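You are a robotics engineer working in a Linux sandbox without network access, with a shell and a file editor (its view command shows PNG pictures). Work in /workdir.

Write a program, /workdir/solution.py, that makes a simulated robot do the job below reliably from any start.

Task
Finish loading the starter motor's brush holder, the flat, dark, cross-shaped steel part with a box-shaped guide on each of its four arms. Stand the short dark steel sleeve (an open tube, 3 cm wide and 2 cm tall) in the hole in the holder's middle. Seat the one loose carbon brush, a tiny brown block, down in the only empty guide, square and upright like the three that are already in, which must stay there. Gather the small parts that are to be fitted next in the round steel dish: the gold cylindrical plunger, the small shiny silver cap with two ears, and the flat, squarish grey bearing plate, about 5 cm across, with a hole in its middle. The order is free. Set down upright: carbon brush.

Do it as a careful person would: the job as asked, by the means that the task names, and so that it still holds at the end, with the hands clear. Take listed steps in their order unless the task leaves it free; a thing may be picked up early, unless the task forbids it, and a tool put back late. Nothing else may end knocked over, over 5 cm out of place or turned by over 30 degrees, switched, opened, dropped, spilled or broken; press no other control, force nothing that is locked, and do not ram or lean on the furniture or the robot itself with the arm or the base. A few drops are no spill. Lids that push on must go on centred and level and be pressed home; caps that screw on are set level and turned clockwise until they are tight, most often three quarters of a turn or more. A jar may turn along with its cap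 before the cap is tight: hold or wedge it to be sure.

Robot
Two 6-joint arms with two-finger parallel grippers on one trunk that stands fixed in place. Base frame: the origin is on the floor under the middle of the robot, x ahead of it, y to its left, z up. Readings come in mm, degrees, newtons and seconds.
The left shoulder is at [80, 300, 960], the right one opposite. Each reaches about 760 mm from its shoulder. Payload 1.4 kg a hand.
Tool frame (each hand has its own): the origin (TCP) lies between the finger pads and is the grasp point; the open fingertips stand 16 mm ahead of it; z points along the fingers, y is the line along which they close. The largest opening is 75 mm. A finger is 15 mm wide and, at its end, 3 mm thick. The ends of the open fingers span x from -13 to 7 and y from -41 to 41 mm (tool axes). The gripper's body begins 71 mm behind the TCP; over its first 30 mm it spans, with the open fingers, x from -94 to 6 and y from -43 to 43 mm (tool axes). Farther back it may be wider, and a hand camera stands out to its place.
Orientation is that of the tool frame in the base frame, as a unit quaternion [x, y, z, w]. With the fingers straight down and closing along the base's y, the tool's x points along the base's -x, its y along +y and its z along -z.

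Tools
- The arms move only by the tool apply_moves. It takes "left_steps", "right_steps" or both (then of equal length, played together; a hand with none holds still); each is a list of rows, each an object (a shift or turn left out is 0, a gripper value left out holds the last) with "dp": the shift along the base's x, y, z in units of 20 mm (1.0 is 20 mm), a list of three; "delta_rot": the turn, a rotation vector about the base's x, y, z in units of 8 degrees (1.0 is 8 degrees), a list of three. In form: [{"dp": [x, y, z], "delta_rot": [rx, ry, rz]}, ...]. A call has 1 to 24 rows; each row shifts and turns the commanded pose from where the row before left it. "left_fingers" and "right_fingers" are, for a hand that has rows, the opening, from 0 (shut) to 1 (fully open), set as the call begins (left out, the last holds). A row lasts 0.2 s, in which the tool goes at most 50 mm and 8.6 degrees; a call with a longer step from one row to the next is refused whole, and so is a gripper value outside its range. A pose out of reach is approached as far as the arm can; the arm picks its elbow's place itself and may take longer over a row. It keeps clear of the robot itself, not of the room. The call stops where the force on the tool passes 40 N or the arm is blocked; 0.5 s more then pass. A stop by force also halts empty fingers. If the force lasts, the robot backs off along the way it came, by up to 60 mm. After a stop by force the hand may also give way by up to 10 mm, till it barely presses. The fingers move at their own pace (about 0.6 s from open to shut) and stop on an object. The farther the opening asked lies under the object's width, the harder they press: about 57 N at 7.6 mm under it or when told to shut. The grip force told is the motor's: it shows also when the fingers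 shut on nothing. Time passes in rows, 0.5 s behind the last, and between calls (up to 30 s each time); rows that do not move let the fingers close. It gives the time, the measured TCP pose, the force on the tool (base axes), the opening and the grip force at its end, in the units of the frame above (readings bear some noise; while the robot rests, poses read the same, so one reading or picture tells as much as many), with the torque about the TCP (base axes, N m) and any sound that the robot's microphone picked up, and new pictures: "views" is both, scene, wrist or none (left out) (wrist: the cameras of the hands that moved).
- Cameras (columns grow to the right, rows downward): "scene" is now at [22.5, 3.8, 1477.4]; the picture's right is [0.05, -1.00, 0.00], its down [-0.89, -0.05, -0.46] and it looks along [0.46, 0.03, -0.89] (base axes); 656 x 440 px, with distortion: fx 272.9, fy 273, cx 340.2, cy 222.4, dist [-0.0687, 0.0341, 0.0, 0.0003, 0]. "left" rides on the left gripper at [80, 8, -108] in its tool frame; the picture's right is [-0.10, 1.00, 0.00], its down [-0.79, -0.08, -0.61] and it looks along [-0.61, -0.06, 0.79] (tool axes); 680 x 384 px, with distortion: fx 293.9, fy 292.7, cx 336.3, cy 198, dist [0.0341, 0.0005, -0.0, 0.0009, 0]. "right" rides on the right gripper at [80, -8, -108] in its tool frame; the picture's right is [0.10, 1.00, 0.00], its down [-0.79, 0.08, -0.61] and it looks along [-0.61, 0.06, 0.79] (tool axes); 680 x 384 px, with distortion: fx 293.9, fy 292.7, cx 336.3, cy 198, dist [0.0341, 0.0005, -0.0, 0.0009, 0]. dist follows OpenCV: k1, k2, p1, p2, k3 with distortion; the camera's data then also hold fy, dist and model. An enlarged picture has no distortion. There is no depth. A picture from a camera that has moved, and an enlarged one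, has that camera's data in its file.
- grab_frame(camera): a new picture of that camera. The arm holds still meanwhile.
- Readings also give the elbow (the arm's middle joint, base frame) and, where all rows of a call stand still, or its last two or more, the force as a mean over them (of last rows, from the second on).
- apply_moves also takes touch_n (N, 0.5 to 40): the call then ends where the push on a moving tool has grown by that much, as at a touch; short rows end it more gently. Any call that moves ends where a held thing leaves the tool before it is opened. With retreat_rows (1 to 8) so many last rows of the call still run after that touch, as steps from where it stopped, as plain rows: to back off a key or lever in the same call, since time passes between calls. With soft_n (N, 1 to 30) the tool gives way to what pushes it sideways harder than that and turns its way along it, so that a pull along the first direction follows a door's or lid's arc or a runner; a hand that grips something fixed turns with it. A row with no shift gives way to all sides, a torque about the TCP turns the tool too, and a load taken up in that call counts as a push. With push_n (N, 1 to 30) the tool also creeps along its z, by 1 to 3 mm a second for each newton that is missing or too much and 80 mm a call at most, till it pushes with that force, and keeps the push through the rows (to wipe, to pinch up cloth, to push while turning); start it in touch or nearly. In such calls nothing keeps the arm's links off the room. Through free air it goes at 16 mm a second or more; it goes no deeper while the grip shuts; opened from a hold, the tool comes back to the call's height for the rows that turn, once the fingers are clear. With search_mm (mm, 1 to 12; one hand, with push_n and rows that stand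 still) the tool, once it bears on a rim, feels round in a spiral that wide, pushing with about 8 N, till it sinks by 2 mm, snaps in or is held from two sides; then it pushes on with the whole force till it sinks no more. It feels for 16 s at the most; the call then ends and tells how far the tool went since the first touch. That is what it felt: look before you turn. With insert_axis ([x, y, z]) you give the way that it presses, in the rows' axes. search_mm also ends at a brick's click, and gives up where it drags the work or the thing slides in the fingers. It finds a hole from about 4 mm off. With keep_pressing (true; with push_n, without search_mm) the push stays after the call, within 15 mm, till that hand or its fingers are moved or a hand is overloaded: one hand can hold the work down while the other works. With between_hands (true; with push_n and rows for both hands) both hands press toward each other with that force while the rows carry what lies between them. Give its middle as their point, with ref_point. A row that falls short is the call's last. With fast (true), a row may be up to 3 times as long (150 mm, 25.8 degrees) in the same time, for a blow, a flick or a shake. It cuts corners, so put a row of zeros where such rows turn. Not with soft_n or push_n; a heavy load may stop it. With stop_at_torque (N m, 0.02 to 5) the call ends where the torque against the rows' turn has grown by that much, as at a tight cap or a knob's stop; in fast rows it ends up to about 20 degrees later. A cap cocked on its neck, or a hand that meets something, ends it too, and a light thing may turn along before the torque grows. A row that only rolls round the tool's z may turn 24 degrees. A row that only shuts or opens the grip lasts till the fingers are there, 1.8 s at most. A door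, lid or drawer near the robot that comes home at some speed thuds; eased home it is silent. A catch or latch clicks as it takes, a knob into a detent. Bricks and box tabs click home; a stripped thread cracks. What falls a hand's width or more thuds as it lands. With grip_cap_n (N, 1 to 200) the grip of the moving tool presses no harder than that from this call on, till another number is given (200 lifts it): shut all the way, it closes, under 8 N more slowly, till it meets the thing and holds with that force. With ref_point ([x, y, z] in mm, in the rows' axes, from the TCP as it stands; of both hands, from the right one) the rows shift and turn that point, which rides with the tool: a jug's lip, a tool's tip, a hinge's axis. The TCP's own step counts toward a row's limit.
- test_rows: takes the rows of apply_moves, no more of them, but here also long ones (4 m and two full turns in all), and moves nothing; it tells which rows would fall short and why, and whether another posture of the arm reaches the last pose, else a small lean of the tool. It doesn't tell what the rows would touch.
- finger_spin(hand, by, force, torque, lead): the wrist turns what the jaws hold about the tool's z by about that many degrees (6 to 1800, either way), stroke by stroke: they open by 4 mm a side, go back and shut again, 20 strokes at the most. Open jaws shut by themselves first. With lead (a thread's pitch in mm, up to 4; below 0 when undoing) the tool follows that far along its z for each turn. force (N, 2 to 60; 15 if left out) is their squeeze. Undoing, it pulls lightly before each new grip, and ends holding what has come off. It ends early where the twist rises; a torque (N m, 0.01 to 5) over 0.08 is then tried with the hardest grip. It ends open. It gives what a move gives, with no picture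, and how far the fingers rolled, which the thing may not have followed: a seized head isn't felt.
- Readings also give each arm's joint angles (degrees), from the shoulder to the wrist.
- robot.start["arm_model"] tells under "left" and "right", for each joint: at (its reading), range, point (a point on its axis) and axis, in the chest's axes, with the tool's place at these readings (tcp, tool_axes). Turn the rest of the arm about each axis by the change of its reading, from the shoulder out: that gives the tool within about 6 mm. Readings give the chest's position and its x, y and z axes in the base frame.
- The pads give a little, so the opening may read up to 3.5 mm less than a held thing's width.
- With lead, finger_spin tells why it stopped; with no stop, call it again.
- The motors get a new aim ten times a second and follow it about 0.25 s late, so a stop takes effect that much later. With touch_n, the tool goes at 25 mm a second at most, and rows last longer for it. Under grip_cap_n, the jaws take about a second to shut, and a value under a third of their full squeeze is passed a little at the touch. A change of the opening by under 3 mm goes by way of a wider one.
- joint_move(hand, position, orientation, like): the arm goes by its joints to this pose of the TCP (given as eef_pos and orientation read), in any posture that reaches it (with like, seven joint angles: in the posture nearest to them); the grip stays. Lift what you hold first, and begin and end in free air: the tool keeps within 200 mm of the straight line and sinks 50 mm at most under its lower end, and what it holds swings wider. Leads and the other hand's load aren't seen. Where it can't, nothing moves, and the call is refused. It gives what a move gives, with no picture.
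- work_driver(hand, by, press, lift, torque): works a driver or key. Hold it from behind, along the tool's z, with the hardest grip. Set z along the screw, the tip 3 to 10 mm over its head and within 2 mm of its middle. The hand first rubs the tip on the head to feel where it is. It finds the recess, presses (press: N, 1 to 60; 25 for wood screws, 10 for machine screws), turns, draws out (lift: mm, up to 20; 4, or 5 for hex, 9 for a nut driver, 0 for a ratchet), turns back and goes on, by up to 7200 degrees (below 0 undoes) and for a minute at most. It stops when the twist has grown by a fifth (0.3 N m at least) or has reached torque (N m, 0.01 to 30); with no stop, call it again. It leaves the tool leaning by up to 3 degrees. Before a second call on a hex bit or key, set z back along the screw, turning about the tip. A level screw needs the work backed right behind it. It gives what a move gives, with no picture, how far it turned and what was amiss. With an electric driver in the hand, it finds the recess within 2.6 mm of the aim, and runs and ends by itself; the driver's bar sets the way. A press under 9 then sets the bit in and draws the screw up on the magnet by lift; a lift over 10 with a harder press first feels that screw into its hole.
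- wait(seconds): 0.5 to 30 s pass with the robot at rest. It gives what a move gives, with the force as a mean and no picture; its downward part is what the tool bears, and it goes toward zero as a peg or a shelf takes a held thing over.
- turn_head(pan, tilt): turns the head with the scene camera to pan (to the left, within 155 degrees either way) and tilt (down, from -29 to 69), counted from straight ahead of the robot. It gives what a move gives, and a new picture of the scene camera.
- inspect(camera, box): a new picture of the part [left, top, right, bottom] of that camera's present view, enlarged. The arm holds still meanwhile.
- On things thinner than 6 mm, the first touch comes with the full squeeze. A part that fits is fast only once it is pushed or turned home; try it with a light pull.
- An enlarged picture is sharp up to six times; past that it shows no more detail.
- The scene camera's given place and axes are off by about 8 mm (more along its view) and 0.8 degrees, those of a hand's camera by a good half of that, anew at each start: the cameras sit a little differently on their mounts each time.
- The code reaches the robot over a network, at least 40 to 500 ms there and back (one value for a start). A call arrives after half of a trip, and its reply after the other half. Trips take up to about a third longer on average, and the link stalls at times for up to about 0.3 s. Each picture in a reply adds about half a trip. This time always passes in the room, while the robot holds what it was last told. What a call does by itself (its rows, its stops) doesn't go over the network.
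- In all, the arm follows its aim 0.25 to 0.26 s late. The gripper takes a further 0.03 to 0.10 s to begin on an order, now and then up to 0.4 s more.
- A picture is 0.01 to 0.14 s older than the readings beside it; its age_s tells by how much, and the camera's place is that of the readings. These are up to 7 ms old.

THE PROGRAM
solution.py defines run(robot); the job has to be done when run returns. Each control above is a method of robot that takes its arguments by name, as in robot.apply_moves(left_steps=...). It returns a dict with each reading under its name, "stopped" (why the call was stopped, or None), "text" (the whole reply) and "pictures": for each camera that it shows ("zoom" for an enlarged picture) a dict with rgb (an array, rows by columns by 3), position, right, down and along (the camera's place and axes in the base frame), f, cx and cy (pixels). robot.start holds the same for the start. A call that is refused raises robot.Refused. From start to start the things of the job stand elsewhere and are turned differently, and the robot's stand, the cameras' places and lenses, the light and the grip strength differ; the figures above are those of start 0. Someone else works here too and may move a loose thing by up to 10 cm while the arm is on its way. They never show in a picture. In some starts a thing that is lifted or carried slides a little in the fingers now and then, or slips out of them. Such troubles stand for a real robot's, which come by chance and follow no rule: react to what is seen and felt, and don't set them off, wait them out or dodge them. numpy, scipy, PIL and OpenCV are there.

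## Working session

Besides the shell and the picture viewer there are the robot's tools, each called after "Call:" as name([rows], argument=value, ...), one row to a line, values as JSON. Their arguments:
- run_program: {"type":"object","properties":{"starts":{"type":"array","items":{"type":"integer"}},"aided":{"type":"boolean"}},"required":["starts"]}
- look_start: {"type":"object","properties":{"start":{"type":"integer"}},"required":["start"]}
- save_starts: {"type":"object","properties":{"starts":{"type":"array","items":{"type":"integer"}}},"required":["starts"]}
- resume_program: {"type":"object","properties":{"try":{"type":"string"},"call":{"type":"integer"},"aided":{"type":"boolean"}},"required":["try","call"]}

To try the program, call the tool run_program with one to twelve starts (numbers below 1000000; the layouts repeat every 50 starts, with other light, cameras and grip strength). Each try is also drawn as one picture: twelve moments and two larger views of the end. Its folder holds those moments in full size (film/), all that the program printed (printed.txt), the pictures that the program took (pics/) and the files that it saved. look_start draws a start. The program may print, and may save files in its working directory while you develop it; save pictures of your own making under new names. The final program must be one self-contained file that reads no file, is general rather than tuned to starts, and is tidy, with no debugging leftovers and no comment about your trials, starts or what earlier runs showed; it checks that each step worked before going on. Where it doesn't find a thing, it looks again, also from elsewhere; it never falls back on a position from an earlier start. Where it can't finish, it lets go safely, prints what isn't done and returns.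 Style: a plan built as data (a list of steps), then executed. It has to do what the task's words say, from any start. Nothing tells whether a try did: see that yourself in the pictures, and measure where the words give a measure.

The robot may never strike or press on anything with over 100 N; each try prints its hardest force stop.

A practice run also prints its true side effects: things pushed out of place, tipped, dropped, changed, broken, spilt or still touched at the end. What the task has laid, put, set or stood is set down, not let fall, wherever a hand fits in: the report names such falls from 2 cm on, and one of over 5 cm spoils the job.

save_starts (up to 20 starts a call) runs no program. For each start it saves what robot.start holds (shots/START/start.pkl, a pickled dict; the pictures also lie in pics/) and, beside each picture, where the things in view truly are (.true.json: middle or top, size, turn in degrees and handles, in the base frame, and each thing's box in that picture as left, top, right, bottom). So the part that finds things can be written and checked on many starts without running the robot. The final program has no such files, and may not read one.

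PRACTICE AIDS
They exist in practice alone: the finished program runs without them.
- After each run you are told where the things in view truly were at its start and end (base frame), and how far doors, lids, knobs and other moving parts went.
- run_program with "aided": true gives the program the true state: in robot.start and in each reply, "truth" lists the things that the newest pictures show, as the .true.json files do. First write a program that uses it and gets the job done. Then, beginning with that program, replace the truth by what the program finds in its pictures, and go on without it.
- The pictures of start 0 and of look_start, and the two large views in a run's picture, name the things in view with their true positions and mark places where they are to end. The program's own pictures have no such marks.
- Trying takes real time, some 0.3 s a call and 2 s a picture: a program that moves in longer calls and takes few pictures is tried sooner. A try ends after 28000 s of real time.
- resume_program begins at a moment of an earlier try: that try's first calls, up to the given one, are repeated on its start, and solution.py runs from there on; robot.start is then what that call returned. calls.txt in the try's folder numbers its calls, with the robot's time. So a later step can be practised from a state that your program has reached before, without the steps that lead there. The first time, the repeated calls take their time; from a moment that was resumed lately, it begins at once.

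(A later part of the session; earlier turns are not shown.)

```bash
cd /workdir && wc -l src/*.py
```

```text
    92 src/10_geom.py
    89 src/20_view.py
    92 src/30_shape.py
    88 src/40_fit.py
    76 src/42_search.py
   228 src/44_parts.py
   126 src/45_map.py
    95 src/50_chain.py
    86 src/52_hand.py
   199 src/60_arm.py
   270 src/70_shop.py
   139 src/75_route.py
   214 src/80_skill.py
   110 src/85_plan.py
    63 src/90_dbg.py
  1967 total
```

```bash
cd /workdir && cat src/70_shop.py
```

```text
# ---------------------------------------------------------------- what is known of the bench

LIKELY, CERTAIN = 0.5, 0.66     # shares of a thing's usual score that bear it out where it is expected, and anywhere


class Workshop:
    """The arms, the head, and where the things stand."""
    TILES = [(x, y) for x, row in ((390, (-375, -125, 125, 375)), (590, (-400, -133, 133, 400))) for y in row]
    SEEN, SURE = 0.25, 0.32     # scores in the head's pictures that bear out a thing, and one that isn't expected there

    def __init__(self, robot):
        self.robot = robot
        self.arms = [Arm(robot, side) for side in ("left", "right")]
        self.head, self.head_pose, self.head_error = Camera(robot, "scene"), None, np.eye(4)
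        self.map, self.clear_to = None, 0.0
        self.places = {}        # the pose of each thing when it was last seen
        self.inside = {}        # the base that a thing lies in
        self.missing = {}       # for each thing that may be anywhere, the spot to look at first
        self.upset = set()      # the things that may have fallen over
        self.strays = []        # where the head saw something on the clear bench that it couldn't name
        self.stale = True       # whether the whole bench has to be looked over anew

    def known(self, without=None):
        return {kind: T for kind, T in self.places.items() if kind is not without and kind not in self.missing}

    def terrain(self, margin, without=None):
        return Terrain(self.known(without), self.clear_to or 1000, margin)

    def base_at(self, kind, point):
        """The base that a thing of that kind lies in or on, if its middle is over the point."""
        bases = [base for base in BASES if base in self.known() and KINDS.index(base) < KINDS.index(kind)]
        return next((base for base in bases if apart(point, self.places[base][:3, 3]) < 0.85 * base.radius), None)

    def floor_at(self, kind, point):
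        """The point, at the height at which the thing would rest there."""
        rises = {None: 0, DISH: DISH_FLOOR_Z, HOLDER: {BRUSH: GUIDE_FLOOR_Z, SLEEVE: 0}.get(kind, RIM_Z)}
        return np.array([*point[:2], BENCH_Z + rises[self.base_at(kind, point)]])

    def put(self, kind, T):
        """Notes where the thing is; what lies in it has moved with it."""
        for other, base in self.inside.items():
            if base is kind:
                self.places[other] = T @ inv(self.places[kind]) @ self.places[other]
        self.places[kind], self.inside[kind] = T, self.base_at(kind, kind.middle(T))
        self.missing.pop(kind, None)
        self.clear_to = max(self.clear_to, apply(T, kind.bulk)[:, 0].max() + 25)

    def lose(self, kind):
        self.missing[kind], self.inside[kind] = kind.middle(self.places[kind]), None
        self.upset.add(kind)

    def move_empty(self, arm, goal):
        """Takes an empty hand to the goal or above it, high enough to pass the dish wherever that may be."""
        terrain = self.terrain(20)
        terrain.raise_to(DISH.height)
        arm.travel(goal, terrain, hand_points(arm.width), 14 if self.places else 80)

    def park(self, but=None):
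        """Takes the arms out of the way, and out of the head's view of the bench."""
        for arm in self.arms:
            if arm is not but and np.linalg.norm(gap(arm.pose, arm.home)) > 40:
                self.move_empty(arm, arm.home)

    def make_sure_of(self, *kinds):
        if self.stale:
            self.survey()
        for kind in kinds:
            if kind in self.missing:
                self.find(kind)

    # ---- with the head

    def head_view(self, centre, span=280):
        view = self.head.zoom(self.head_pose @ self.head_error, [*centre[:2], BENCH_Z], span)
        view.T = view.told @ self.head_error
        return view

    def survey(self):
        """Looks over the whole bench for all the things; the first time, it also maps the bench."""
        self.park()
        first = self.map is None
        if first:
            self.head_pose = View(self.robot.turn_head(pan=0, tilt=55)["pictures"]["scene"]).told
        views = [self.head_view(centre) for centre in self.TILES]
        if first:
            self.level_head(views)
            for view in views:
                view.T = view.told @ self.head_error
            self.map = BenchMap(views)
        marks = self.map.marks(views) & ~self.map.stains
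        for kind in KINDS:
            if self.spot(kind, views, marks):
                shadow = self.map.shadow(apply(self.places[kind], kind.bulk), views[0].eye)
                marks[shadow > 0] = 0
                self.map.clear = np.uint8(binary_fill_holes(self.map.clear | shadow))
        if first and not self.missing:
            self.map.stains = cv2.dilate(marks, disc(2))
        self.strays = [centre for centre, _ in self.map.blobs(marks & self.map.clear) if abs(centre[1]) < 550]
        note("strays", *self.strays)  #dbg
        self.stale = False

    def windows(self, views, blobs):
        """Each blob with the tile that shows it best."""
        return [(min(zip(views, self.TILES), key=lambda tile: apart(centre, tile[1]))[0], centre, reach) for centre, reach in blobs]

    def level_head(self, views):
        """Corrects the head camera's height and tilt by the holder, which is flat and of known size."""
        rough = BenchMap(views)
        fit, _ = recognise(HOLDER, self.windows(views, rough.blobs(rough.marks(views) & rough.fringed)),
                           HOLDER.rests(HOLDER.lies), count=2)
        if fit.score > self.SEEN:
            view = self.head_view(fit.p, 200)
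            fit = fit_shape(view, HOLDER.shape, fit.T, (20, 20, 15, 1, 1, 5), (1.5, 1, 1, 1, 0.7, 0.7, 0.7, 0.7))
            righting = pose(view.eye, rot(np.degrees(np.cross(fit.T[:3, 2], UP)))) @ pose(-view.eye)
            righting[2, 3] += BENCH_Z - apply(righting, fit.p)[2]
            self.head_error = inv(view.told) @ righting @ view.T
            note("head", fit.score, gap(view.told @ self.head_error, view.told))  #dbg

    def vacant(self, kind, T, base):
        """Whether the thing can lie at T, in that base or on the bare bench, without being one of the larger things."""
        middle = kind.middle(T)
        taken = [(other, at) for other, at in self.known(without=base).items() if KINDS.index(other) < KINDS.index(kind)]
        if kind is BRUSH:
            taken += [(BRUSH, self.places[HOLDER] @ spin(a) @ GUIDE) for a in QUARTERS[1:]]
        return self.base_at(kind, middle) is base and not any(other.covers(at, middle) for other, at in taken)

    def facing(self, kind):
        return heading(kind.footing(self.places[kind])[:3, 0]) if kind in self.places else 0.0

    def spot(self, kind, views, marks):
        """Looks for the thing among the marks on the bench, and tells whether it is there.

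        What stands close to the bench's edge or its clutter counts only for a thing that hasn't been seen yet."""
        for area in (self.map.clear, self.map.fringed)[:1 if kind in self.places else 2]:
            blobs = self.map.blobs(marks & area)
            if kind is DISH:
                blobs = [(np.array([x, y, BENCH_Z]), 140) for x, y in self.TILES]
            fit, view = recognise(kind, self.windows(views, blobs), kind.rests(kind.lies[:1], self.facing(kind)),
                                  count=6 if kind is BRUSH else 2, allowed=lambda T: self.vacant(kind, T, None))
            note("spot", kind.name, round(fit.score, 2), fit.p, round(heading(fit.T[:3, 0])), lie_no(kind, fit.T), versus(self, kind, fit.T))  #dbg
            if fit.score > self.SEEN:
                break
        # A thing that is still where it was lost may have fallen over, and needs a closer look.
        doubtful = kind not in BASES and kind in self.missing and apart(fit.p, self.missing[kind]) < 12
        if self.inside.get(kind) is None and fit.score > self.SEEN and not doubtful:
            self.put(kind, self.oriented(kind, view, fit.T))
            return True
        if self.inside.get(kind) is None or fit.score > self.SURE:
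            self.places.setdefault(kind, fit.T if fit.score else on_bench(*self.TILES[1]))
            self.lose(kind)
        return False

    def oriented(self, kind, view, T):
        """The pose with the holder's x toward its empty guide, or a dish's x away from the nearer arm."""
        if kind is HOLDER and self.inside.get(BRUSH) is not HOLDER:
            return min((T @ spin(a) for a in QUARTERS), key=lambda T: max(BRUSH.tint(view, T @ GUIDE @ spin(a)) for a in QUARTERS))
        if kind is DISH and DISH not in self.inside.values():
            return on_bench(*T[:2, 3], heading(min((T[:3, 3] - arm.chain.points[0] for arm in self.arms), key=np.linalg.norm)))
        return T

    # ---- with a hand's camera

    def ready(self, arm):
        """Clears the bench for this arm. The first time, it finds the camera's place on the hand and the arm's errors."""
        self.park(but=arm)
        if not arm.mount_score:
            x, side = np.clip(self.places[HOLDER][0, 3] - 90, 370, 490), np.sign(arm.home[1, 3])
            for y, closing in ((330, 90), (170, 90 + 40 * side)):
                self.move_empty(arm, pose((x, y * side, BENCH_Z + 85), tool_turn(closing, 0)))
                if arm.mount_score < 0.55:
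                    arm.find_fingertips()
                self.take_bearings(arm)

    def take_bearings(self, arm):
        """Learns where the hand truly is from the bench's pattern."""
        view = arm.frame()
        mask = np.zeros(view.size[::-1], np.uint8)
        mask[6:-6, 8:-8] = 1
        hand = hand_points(arm.width)
        covered = [apply(arm.pose, hand[hand[:, 0] < 20])]
        covered += [apply(T, kind.bulk * (1.1, 1.1, 1)) for kind, T in self.places.items()]
        for points in covered:
            points = points[apply(inv(view.T), points)[:, 2] > 10]
            if len(points) > 2:
                cv2.fillConvexPoly(mask, cv2.convexHull(np.clip(view.project(points), -5e3, 5e3).astype(np.int32)), 0)
        T = arm.pose
        for more_doubt in (0, Chain.FIRST_DOUBT):
            found = self.map.locate(view, mask, T[:3, 3], arm.chain.covariance(arm.q, more_doubt))
            if found is not None:
                arm.chain.doubt = arm.chain.doubt + more_doubt
                arm.chain.learn(arm.q, nudged(T, found[0]), found[1])
                break
        note("  bearings", arm.side[0], *((gap(arm.pose, T), np.round(self.map.stats)) if found else ("FAILED",)), "LOOSE" if found and np.ndim(more_doubt) else "")  #dbg

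    def hiding(self, arm, kind):
        """What may hide the thing from that hand's camera."""
        return [arm.fingers()] + [(other.shape, T) for other, T in self.known(without=kind).items()
                                  if apart(T[:3, 3], arm.pose[:3, 3]) < other.radius + 120]

    def close_look(self, arm, kind, T, reach, slack=(1.0, 0.3), cant=0.0):
        """Fits the thing in a close-up, within reach mm of T; with a cant, also leaning by so much under its top."""
        view, footing, others = arm.close_up(kind.middle(T), 1.7 * (kind.radius + reach)), kind.footing(T), self.hiding(arm, kind)
        lies = kind.lies if kind in self.upset else kind.lies[:1]
        rests = [shifted(T, -footing[:3, 3]), *kind.rests(lies, heading(footing[:3, 0]))]
        fit, _ = recognise(kind, [(view, footing[:3, 3], reach)], rests, slack, others, 4 * len(lies))
        if cant and fit.score:
            starts = [turned(fit.T, apply(fit.T, kind.height * UP), by) for by in (0 * UP, *circle(cant, 0, 8))]
            fit = best_fit(view, kind.shape, starts, (2, 2, 1.5, 4, 4, 8), (0.9, 0.7, 0.5, 0.4), others)
        note("  sight", kind.name, round(fit.score, 2), gap(fit.T, T), lie_no(kind, fit.T), versus(self, kind, fit.T))  #dbg
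        show(view, kind.name, (kind.shape, fit.T if fit.score else T, others))  #dbg
        return fit

    def sight(self, arm, kind, reach, slack=(1.0, 0.3), cant=0.0, least=LIKELY):
        """Finds just where the thing is, within reach mm of where it should be."""
        fit = self.close_look(arm, kind, self.places[kind], reach, slack, cant)
        if fit.score < least * kind.clarity:
            self.lose(kind)
            raise Setback(f"the {kind.name} is not where it should be")
        self.put(kind, fit.T)

    def look_down_on(self, spot):
        """Brings the camera of a hand as straight above the spot as may be. Gives that arm, or None."""
        terrain, hand, best = self.terrain(20), hand_points(75), (np.inf, None, None)
        for arm, closing, lean, distance in product(self.arms, range(0, 360, 30), (-20, -5, 5, 15, 25, 35), (215, 320)):
            R = tool_turn(closing, lean)
            ray = rot((0, 16, 0)) @ arm.mount[:3, 2]        # passes over the fingertips
            T = pose(spot - R @ (arm.mount[:3, 3] + distance * ray), R)
            cost = arm.chain.strain(T) + lean / 12 + distance / 200
            if cost < best[0] and terrain.clearance(apply(T, hand)) > 14:
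                best = cost, arm, T
        _, arm, T = best
        if arm is not None:
            self.ready(arm)
            arm.set_fingers(75)
            self.move_empty(arm, T)
            self.take_bearings(arm)
        return arm

    def find(self, kind):
        """Searches with the hands' cameras: where the head saw something, and where the head can't see well."""
        last, dish = kind.middle(self.places[kind]), self.places[DISH][:3, 3]
        strays = sorted(self.strays, key=lambda p: apart(p, last))[:4]
        spots = [*(p for p in strays if apart(p, last) < 150), self.missing[kind], dish, self.places[HOLDER][:3, 3],
                 dish + 90 * unit(dish * (1, 1, 0)), *strays]
        searched = []
        for spot in (self.floor_at(kind, p) for p in spots):
            if any(apart(spot, p) < 20 and spot[2] == p[2] for p in searched):
                continue
            searched.append(spot)
            arm = self.look_down_on(spot)
            if arm is None:
                continue
            view, base = arm.close_up(spot, 110 + 2 * kind.radius), self.base_at(kind, spot)
            windows = [(view, spot + (dx, dy, 0), 28) for dx, dy in product((-26, 26), repeat=2)]
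            best = Fit(np.eye(4), 0.0)
            for cant in (0, 24)[:1 if kind in BASES else 2]:
                slack = (2 + cant / 12, 1 + cant / 3)
                fit, _ = recognise(kind, windows, kind.rests(kind.lies, self.facing(kind), cant), slack, self.hiding(arm, kind),
                                   3 * len(kind.lies), lambda T: self.vacant(kind, T, base))
                note(" search", kind.name, spot, cant, round(fit.score, 2), fit.p, lie_no(kind, fit.T), versus(self, kind, fit.T))  #dbg
                show(view, f"search {cant} " + kind.name, (kind.shape, fit.T))  #dbg
                if fit.score > 0.8 * LIKELY * kind.clarity:
                    fit = self.close_look(arm, kind, fit.T, 6, slack)
                    best = fit if fit.score > best.score + 0.1 else best
            expected = any(apart(kind.middle(best.T), p) < 15 for p in (last, *strays) if apart(p, last) < 150)
            if best.score > (LIKELY if expected else CERTAIN) * kind.clarity:
                self.put(kind, self.oriented(kind, view, best.T))
                return
        raise DeadEnd(f"the {kind.name} is not to be found")
```

```bash
cd /workdir && cat src/75_route.py src/80_skill.py src/85_plan.py
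```

```text
# ---------------------------------------------------------------- choosing how to hold a thing and where to put it

PICK_SPARE, RELEASE_SPARE = 14.0, 7.0       # mm by which the fingers stand open round a thing
LEANS = (-35, -30, -20, -10, 0, 10, 20, 30, 37, 42, 46, 49)


@dataclass
class Grasp:
    arm: Arm
    tool: np.ndarray        # the tool's pose in the thing's frame
    width: float
    cost: float


@dataclass
class Seat:
    """A pose for a thing, in the frame of its base (None for the bench)."""
    base: Kind
    offset: np.ndarray
    cost: float = 0.0

    def place(self, places):
        return self.offset if self.base is None else places[self.base] @ self.offset


def over_rim(tool, holder):
    """The tool's pose, raised till the fingertips stay above the holder's guides."""
    return shifted(tool, max(holder[2, 3] + RIM_Z - apply(tool, TIP_CORNERS)[:, 2].min(), 0) * UP)


class Router:
    """Finds the grasp and the seat that suit the arms best."""

    def __init__(self, shop, kind):
        self.shop, self.kind, self.T = shop, kind, shop.places[kind]
        self.terrain, self.lie = shop.terrain(4, without=kind), kind.lie(self.T)
        self.hand = cache(hand_points)

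    def grasps(self, lie, stride=1):
        to_thing = inv(self.kind.resting(lie))
        return [Grasp(arm, to_thing @ pinching(point, closing, lean), width, ((lean - self.kind.lean) / 45) ** 2)
                for arm in self.shop.arms for point, closing, width in lie.pinches[::stride] for lean in LEANS]

    def strain(self, grasp, tool, spare):
        strain = grasp.arm.chain.strain(tool)
        if strain < np.inf and self.terrain.clearance(apply(tool, self.hand(grasp.width + spare))) < -2.5:
            return np.inf
        return strain

    def picking(self, grasp, T):
        tool = T @ grasp.tool
        cost = self.strain(grasp, tool, PICK_SPARE)
        if cost < np.inf:
            sight_line = np.linspace(self.kind.middle(T), apply(tool, grasp.arm.mount[:3, 3]) + 40 * UP, 12)[2:]
            cost += 1.5 * (self.terrain.clearance(sight_line) < 0)
        return cost

    def placing(self, grasp, seat):
        T = seat.place(self.shop.places)
        tool, cost = T @ grasp.tool, seat.cost
        if seat.base is HOLDER:
            tool = over_rim(tool, self.shop.places[HOLDER])
            along, across = tool[:3, 1] @ self.shop.places[HOLDER][:3, :2]
            # Fingers hold the brush across its guide, where the fit is tight, and the sleeve between the guides.
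            cost += 2 * abs(along) if self.kind is BRUSH else 1.5 * (along ** 2 - across ** 2) ** 2
            cost += max(-tool[2, 0], 0)     # a hand that leans away from its camera sees the holder badly
        return cost + self.strain(grasp, tool, RELEASE_SPARE)

    def best_pair(self, priced, seats, turning=0.6):
        """The least cost, and its grasp and seat, from (cost, grasp) pairs; turning is the cost of a half turn."""
        fees = [turning * (np.linalg.norm(gap(seat.place(self.shop.places), self.T)[3:]) / 180) ** 2 for seat in seats]
        pairs = [(price + fee, grasp, seat) for price, grasp in priced for fee, seat in zip(fees, seats)]
        best = np.inf, None, None
        for price, grasp, seat in sorted(pairs, key=lambda pair: pair[0] + pair[2].cost):
            if price + seat.cost >= best[0] - 0.1:
                break
            cost = price + self.placing(grasp, seat)
            if cost < best[0]:
                best = cost, grasp, seat
        return best

    def route(self, seats, tried):
        """A grasp and one of the seats; or a seat on the bench, if it is better to take the thing anew from there.

        Grasps like the tried ones count as worse."""
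        picks = []
        for grasp in self.grasps(self.lie):
            if self.shop.inside[self.kind] is HOLDER:
                tool = over_rim(self.T @ grasp.tool, self.shop.places[HOLDER])
                if apply(tool, TIP_CORNERS)[:, 2].min() > apply(self.T, self.kind.shape.points)[:, 2].max() - 0.8:
                    continue
                grasp.tool = inv(self.T) @ tool
            detour = np.linalg.norm(gap(self.T @ grasp.tool, grasp.arm.pose)[3:]) / 100
            alike = [other.arm is grasp.arm and np.linalg.norm(gap(other.tool, grasp.tool)[3:]) < 16 for other in tried]
            picks.append((grasp.cost + self.picking(grasp, self.T) + 0.3 * min(detour, 1) + 0.4 * sum(alike), grasp))
        picks = sorted((pick for pick in picks if pick[0] < np.inf), key=lambda pick: pick[0])
        if not picks:
            raise DeadEnd(f"no hand gets at the {self.kind.name}")
        if self.lie.tip and any(seat.base is HOLDER for seat in seats):
            seats = self.righting_seats()
        best = self.best_pair(picks, seats)
        if best[0] > 2.0:
            best = min(best, self.relay(picks, seats), key=lambda route: route[0])
        if best[0] == np.inf:
            raise DeadEnd(f"no hand gets the {self.kind.name} to its place")
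        note("route", self.kind.name, round(best[0], 2), best[1].arm.side, "lean", round(np.degrees(np.arcsin(-(self.T @ best[1].tool)[2, 0]))), "closing", round(heading((self.T @ best[1].tool)[:3, 1])), best[2].base and best[2].base.name, best[2].offset[:3, 3], round(heading(best[2].offset[:3, 0])))  #dbg
        return best[1:]

    def relay(self, picks, seats):
        """The best way to a seat on the bench, with the cost of the way on from there."""
        seconds = self.grasps(self.lie, 6 if len(self.lie.pinches) > 4 else 1)
        seconds = sorted(((self.best_pair([(grasp.cost, grasp)], seats, 0)[0], grasp) for grasp in seconds), key=lambda s: s[0])
        firsts = [(price - grasp.cost, grasp) for price, grasp in picks[:4] + picks[4::max(len(picks) // 6, 1)]]
        best = np.inf, None, None
        for seat in self.bench_seats(self.kind.resting(self.lie)):
            onward = 1.2 + min(price + self.picking(grasp, seat.offset) for price, grasp in seconds[:5])
            if onward + seat.cost < best[0]:
                cost, grasp, _ = self.best_pair(firsts, [seat])
                if onward + cost < best[0]:
                    best = onward + cost, grasp, seat
        return best

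    def righting_seats(self):
        """Seats on the bench from which a thing that has fallen over tips upright, or first onto its side."""
        goal = 0 if self.lie.tip < 110 else 90
        rests = {tilt: self.kind.grounded(rot((0, goal + tilt - self.lie.tip, 0)) @ self.lie.turn) for tilt in (10, 25)}
        return [replace(seat, cost=seat.cost + tilt / 30) for tilt, rest in rests.items() for seat in self.bench_seats(rest)[:240]]

    def bench_seats(self, rest):
        """Free places among the things for this one to rest so, the nearest first."""
        here, terrain = self.T[:2, 3], self.shop.terrain(self.kind.radius + 22, without=self.kind)
        for base in set(BASES) & set(self.shop.missing):
            terrain.allow_for(base, self.shop.places[base], 120)
        free = [p for p in product(range(320, 620, 35), range(-400, 401, 35))
                if terrain.clearance(np.array([(*p, BENCH_Z)])) >= 0
                and self.shop.map.is_clear(apply(on_bench(*p), circle(self.kind.radius + 30, 0))).all()]
        return [Seat(None, on_bench(*p, yaw) @ rest, apart(p, here) / 600)
                for p in sorted(free, key=lambda p: apart(p, here)) for yaw in range(0, 360, 30)]

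# ---------------------------------------------------------------- picking up and setting down

GENTLE_N = 20.0
SQUEEZE = 9.0       # mm by which the fingers are told to shut beyond the thing
ROOM = {BRUSH: (3.0, 1.3), SLEEVE: (1.4, 1.4)}      # mm to either side in the holder, along its x and y


class Carry:
    """One hand taking one thing from where it is to a seat."""

    def __init__(self, shop, kind):
        self.shop, self.kind = shop, kind
        self.grasp = self.arm = self.seat = None
        self.hold = None        # the thing's pose in the tool frame, while it is held
        self.gripped = None     # the same, as the fingers took it or as it has since slid

    def reach_for(self, seats, tried):
        """Brings a hand above the thing, and settles grasp and seat by what its camera sees there."""
        shop, kind = self.shop, self.kind
        for _ in range(4):
            self.grasp, self.seat = Router(shop, kind).route(seats(shop, kind), tried)
            self.arm = arm = self.grasp.arm
            shop.ready(arm)
            arm.set_fingers(self.grasp.width + PICK_SPARE)
            planned = shop.places[kind]
            shop.move_empty(arm, shifted(planned @ self.grasp.tool, 50 * UP))
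            shop.take_bearings(arm)
            shop.sight(arm, kind, 14)
            router = Router(shop, kind)
            cost = router.picking(self.grasp, router.T) + router.placing(self.grasp, self.seat)
            if cost < np.inf and np.linalg.norm(gap(router.T, planned)[3:]) < 15:
                return
        raise Setback(f"the {kind.name} looks different each time")

    def take(self):
        """Comes down round the thing, grips it and lifts it."""
        shop, kind, arm, grasp = self.shop, self.kind, self.arm, self.grasp
        hover = kind.height + 6
        arm.land(shifted(shop.places[kind] @ grasp.tool, (hover + 4) * UP))
        shop.take_bearings(arm)
        before = shop.places[kind]
        shop.sight(arm, kind, 6)
        if np.linalg.norm(gap(shop.places[kind], before)[3:]) > 15:
            shop.places[kind] = shifted(before, kind.middle(shop.places[kind]) - kind.middle(before))
        goal = shop.places[kind] @ grasp.tool
        on_floor = apply(goal, TIP_CORNERS)[:, 2].min() < kind.footing(shop.places[kind])[2, 3] + 1
        if not arm.settle_on(goal, hover, 3.5 * on_floor, (2.5, kind.leeway), 14):
            raise Setback(f"the fingers don't get down round the {kind.name}")
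        arm.set_fingers(grasp.width + 1.5, GENTLE_N)
        for force in sorted({GENTLE_N, kind.grip}):
            arm.set_fingers(grasp.width - SQUEEZE, force)
        note("  width", arm.width, grasp.width)  #dbg
        if not -4 < arm.width - grasp.width < 2:
            raise Setback(f"the {kind.name} is not properly between the fingers")
        # The pads have centred the thing and turned it flat against them.
        planned = inv(grasp.tool)
        self.hold = self.gripped = nudged(planned, gap(inv(arm.pose) @ shop.places[kind], planned) * (1, 0, 1, 0, 1, 0))
        shop.inside[kind] = None
        arm.rise(20)
        self.look_at_load()

    def gripping(self):
        return self.hold is not None and self.arm.width > self.grasp.width - 5

    def look_at_load(self):
        """Finds how the thing now sits in the fingers: it may slide and swing along the pads."""
        kind, arm = self.kind, self.arm
        if not self.gripping():
            raise Setback(f"the {kind.name} has slipped out")
        view = arm.close_up(kind.middle(arm.pose @ self.gripped), 2 * kind.radius + 14)
        T, others = arm.pose @ self.gripped, [arm.fingers()]
        closing, along = arm.pose[:3, 1], unit(np.cross(arm.pose[:3, 1], UP))
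        axes = np.array([along, np.cross(UP, along), UP]).T

        def best_of(shifts, drops, swings, slack):
            starts = [shifted(turned(T, apply(arm.pose, TIP_CORNERS).mean(0), swing * closing), shift * along - drop * UP)
                      for shift, drop, swing in product(shifts, drops, swings)]
            return best_fit(view, kind.shape, starts, slack, kind.grain * np.array([2, 1.4, 1, 0.7, 0.5]), others, T, axes)

        fit = best_of((0, -1.5, 1.5, -3, 3), (0,), (0,), (3, 0.2, 0.7, 0.3, 1.5, 0.3))
        if fit.score < 0.8 * kind.clarity or kind is SLEEVE:
            slid = best_of((0, -2.5, 2.5, -5, 5), (0, 3), (0, -8, 8, -16, 16, -25, 25), (6, 0.2, 3, 0.3, 20, 0.3))
            note("  slid?", round(fit.score, 2), round(slid.score, 2), gap(inv(arm.pose) @ slid.T, self.hold))  #dbg
            if slid.score > fit.score + (0.04 if kind is SLEEVE else 0.1):
                fit, self.gripped = slid, inv(arm.pose) @ slid.T
        note("  load", kind.name, round(fit.score, 2), gap(inv(arm.pose) @ fit.T, self.gripped), arm.width, versus(self.shop, kind, fit.T))  #dbg
        show(view, "held " + kind.name, (kind.shape, fit.T, others))  #dbg
        seen = fit.score > LIKELY * kind.clarity
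        if seen:
            self.hold = inv(arm.pose) @ fit.T
        self.shop.places[kind] = arm.pose @ self.hold
        swing = np.linalg.norm(gap(self.hold, inv(self.grasp.tool))[3:])
        if self.seat.base is HOLDER and (swing > 12 or not seen):
            raise Setback(f"the {kind.name} sits askew in the fingers")

    def goal(self, lift=None):
        """The tool's pose with the thing on its seat, or lift mm above the top of its base."""
        T, base = self.seat.place(self.shop.places), self.seat.base
        if lift is not None:
            top = BENCH_Z if base is None else self.shop.places[base][2, 3] + base.height
            T = shifted(T, (top + lift - self.kind.footing(T)[2, 3]) * UP)
        return T @ inv(self.hold)

    def bring(self):
        """Carries the thing above its seat, high enough to pass the seat's base even if that has been moved."""
        shop, kind, arm, base = self.shop, self.kind, self.arm, self.seat.base
        terrain = shop.terrain(14, without=kind)
        for roaming in set(BASES) & {base, *shop.missing}:
            terrain.allow_for(roaming, shop.places[roaming], 110)
        arm.travel(self.goal(14), terrain, np.vstack([hand_points(arm.width), apply(self.hold, kind.bulk)]), 12)
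        if base is not None:
            self.look_at_seat(14)

    def look_at_seat(self, reach):
        self.look_at_load()
        self.shop.take_bearings(self.arm)
        self.shop.places[self.kind] = self.arm.pose @ self.hold
        self.shop.sight(self.arm, self.seat.base, reach)

    def set_down(self):
        if self.seat.base is HOLDER:
            return self.insert()
        goal = self.goal()
        if not self.arm.settle_on(goal, 18, 2.5, (5, 3.5), 3) and gap(self.arm.pose, goal)[2] > 14:
            raise Setback(f"the {self.kind.name} doesn't get down to its place")

    def off_seat(self):
        """How far the thing is beside its seat in the holder, as a share of the room it has there, and how far above."""
        miss = gap(inv(self.shop.places[HOLDER]) @ self.arm.pose @ self.hold, self.seat.offset)
        note("   off seat", miss)  #dbg
        return np.hypot(*(miss[:2] / ROOM[self.kind])), miss[2]

    def insert(self):
        """Lines the thing up over the holder and lowers it in; where it catches, lifts it and lines it up anew."""
        shop, kind, arm = self.shop, self.kind, self.arm
        rim, stood = RIM_Z - self.seat.offset[2, 3], shop.places[HOLDER][:3, 3]
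        lead = unit((arm.chain.points[0] - stood) * (1, 1, 0))      # against the last stretch's drift, which is outward
        arm.land(self.goal(6))
        for _ in range(20):
            if apart(shop.places[HOLDER][:3, 3], stood) > 9:
                break
            arm.land(self.goal(6), 0.5)
            self.look_at_seat(4)
            if self.off_seat()[0] > 1.1:
                continue
            arm.land(self.goal(-6), 0)
            aside, above = self.off_seat()
            if aside > 1.2 or above > rim - 1.8:
                continue
            goal = over_rim(self.goal(), shop.places[HOLDER])
            arm.press_down(shifted(goal, lead - 2 * UP))
            lead = lead - 0.5 * gap(arm.pose, goal)[:3] * (1, 1, 0)
            self.look_at_seat(4)
            aside, above = self.off_seat()
            # The guide holds a brush as soon as it is under the rim; the sleeve has still to pass the floor plate.
            if aside < 1.3 and above < (rim - 2.5 if kind is BRUSH else 5 if aside < 0.7 else 1.7):
                return
        raise Setback(f"the {kind.name} doesn't go in")

    def let_go(self):
        """Opens the fingers and draws the hand up."""
        shop, kind, arm = self.shop, self.kind, self.arm
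        arm.set_fingers(self.grasp.width + RELEASE_SPARE, GENTLE_N)
        T, self.hold = arm.pose @ self.hold, None
        shop.put(kind, kind.settled(T, shop.floor_at(kind, kind.middle(T))[2]))
        arm.rise(50)

    def look_at_result(self):
        self.shop.take_bearings(self.arm)
        if self.seat.base is HOLDER:
            self.shop.sight(self.arm, HOLDER, 4)
            self.shop.sight(self.arm, self.kind, 5, (1.5, 1), 6 * (self.kind is SLEEVE), CERTAIN)
        else:
            self.shop.sight(self.arm, self.kind, 14, (2.5, 1))

    def give_up(self):
        """Leaves the hand empty and raised; what it still holds is set down on the bench."""
        for _ in range(3 if self.arm else 0):
            with suppress(Exception):
                self.arm.rest()
                if self.gripping():
                    self.put_aside()
                else:
                    self.withdraw()
                return
        if self.gripping():
            with suppress(Setback):
                self.arm.press_down(shifted(self.arm.pose, (BENCH_Z - (self.arm.pose @ self.hold)[2, 3]) * UP))
            with suppress(Setback):
                self.withdraw()

    def put_aside(self):
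        shop, kind, arm = self.shop, self.kind, self.arm
        arm.rise(max(BENCH_Z + 27 - (arm.pose @ self.hold)[2, 3], 0))
        shop.places[kind] = arm.pose @ self.hold
        router = Router(shop, kind)
        seats = router.bench_seats(kind.resting(router.lie))
        for self.hold in (self.hold, inv(self.grasp.tool)):
            _, _, self.seat = router.best_pair([(0, replace(self.grasp, tool=inv(self.hold)))], seats)
            if self.seat is not None:
                break
        else:
            raise DeadEnd(f"there is no room for the {kind.name} on the bench")
        self.bring()
        self.set_down()
        self.let_go()

    def withdraw(self):
        if self.hold is not None:
            self.shop.places[self.kind], self.hold = self.arm.pose @ self.hold, None
            self.shop.lose(self.kind)
        self.arm.set_fingers(self.grasp.width + PICK_SPARE, GENTLE_N)
        self.arm.rise(max(BENCH_Z + 70 - self.arm.pose[2, 3], 0))

# ---------------------------------------------------------------- the job

def guide_seats(shop, kind):
    return [Seat(HOLDER, GUIDE @ spin(a)) for a in (0, 180)]


def bore_seats(shop, kind):
    return [Seat(HOLDER, spin(a)) for a in ALL_ROUND]


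def dish_seats(slot):
    """Free places on the dish's floor, as near to the slot as may be."""
    def seats(shop, kind):
        terrain, rest, found = shop.terrain(3, without=kind), kind.resting(kind.lie(shop.places[kind])), []
        spots = sorted((p for p in product(range(-32, 33, 4), repeat=2) if np.hypot(*p) < 34), key=lambda p: apart(p, slot))
        body = np.vstack([apply(rest, kind.bulk * (share, share, 1)) for share in (0.3, 0.6, 1.0)]) * (1, 1, 0)
        for yaw in range(0, 360, 20):
            for spot in spots:
                footing = pose((*spot, DISH_FLOOR_Z)) @ spin(yaw)
                if terrain.clearance(apply(shop.places[DISH] @ footing, body)) > -3:
                    found.append(Seat(DISH, footing @ rest, apart(spot, slot) / 20))
                    break
        return found
    return seats


def in_dish(T):
    return np.hypot(*T[:2, 3]) < 50


def in_guide(T):
    along, across, rise = np.abs(gap(T, GUIDE)[:3])
    return along < 4 and across < 2.5 and rise < 6 and angle_between(T[:3, 2], UP) < 8 and abs(wrap(heading(T[:3, 0]), 90)) < 12


def in_bore(T):
    return np.hypot(*T[:2, 3]) < 2.1 and T[2, 3] < 2.2 and angle_between(T[:3, 2], UP) < 3.5


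@dataclass(eq=False)
class Step:
    words: str
    kind: Kind
    base: Kind
    seats: callable         # gives the poses in the base that the thing may be set down in
    test: callable          # tells from its pose in the base's frame whether it is in its place

    def done(self, shop):
        if shop.inside.get(self.kind) is not self.base or self.base in shop.missing:
            return False
        note("  test", self.kind.name, gap(inv(shop.places[self.base]) @ shop.places[self.kind], np.eye(4)))  #dbg
        return self.test(inv(shop.places[self.base]) @ shop.places[self.kind])


PLAN = (
    Step("lay the bearing plate in the dish", PLATE, DISH, dish_seats((-22, -17)), in_dish),
    Step("lay the cap in the dish", CAP, DISH, dish_seats((30, -14)), in_dish),
    Step("lay the plunger in the dish", PLUNGER, DISH, dish_seats((0, 31)), in_dish),
    Step("seat the carbon brush in the empty guide", BRUSH, HOLDER, guide_seats, in_guide),
    Step("stand the sleeve in the holder's middle", SLEEVE, HOLDER, bore_seats, in_bore),
)
ROUNDS, ATTEMPTS = 3, 7


def carry_out(shop, step):
    """Works at the step till it is seen to be done, or no way is left."""
    tried = []
    for _ in range(ATTEMPTS):
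        carry = Carry(shop, step.kind)
        try:
            shop.make_sure_of(step.base, step.kind)
            if step.done(shop):
                return
            checkpoint(shop)  #dbg
            carry.reach_for(step.seats, tried)
            carry.take()
            carry.bring()
            carry.set_down()
            carry.let_go()
            carry.look_at_result()
        except Exception as trouble:        # foreseen or not, it must not leave a thing in the hand
            print(f"{step.words}: {trouble}")
            note("SETBACK", step.words, trouble)  #dbg
            if not isinstance(trouble, Setback): note("CRASH", traceback.format_exc()[-900:], loud=True)  #dbg
            tried += [carry.grasp] if carry.grasp else []
            carry.give_up()
            shop.stale = True
            if isinstance(trouble, DeadEnd):
                return


def run(robot):
    robot = Recorder(robot)  #dbg
    shop = Workshop(robot)
    for _ in range(ROUNDS):
        for step in PLAN:
            carry_out(shop, step)
        try:
            shop.survey()
            shop.make_sure_of(*KINDS)
        except Exception as trouble:
            print(f"last look: {trouble}")
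            if not isinstance(trouble, Setback): note("CRASH", traceback.format_exc()[-900:], loud=True)  #dbg
        undone = [step.words for step in PLAN if not step.done(shop)]
        if not undone:
            break
    with suppress(Setback):
        shop.park()
    print("Not done: " + "; ".join(undone) if undone else "All steps are done.")
```

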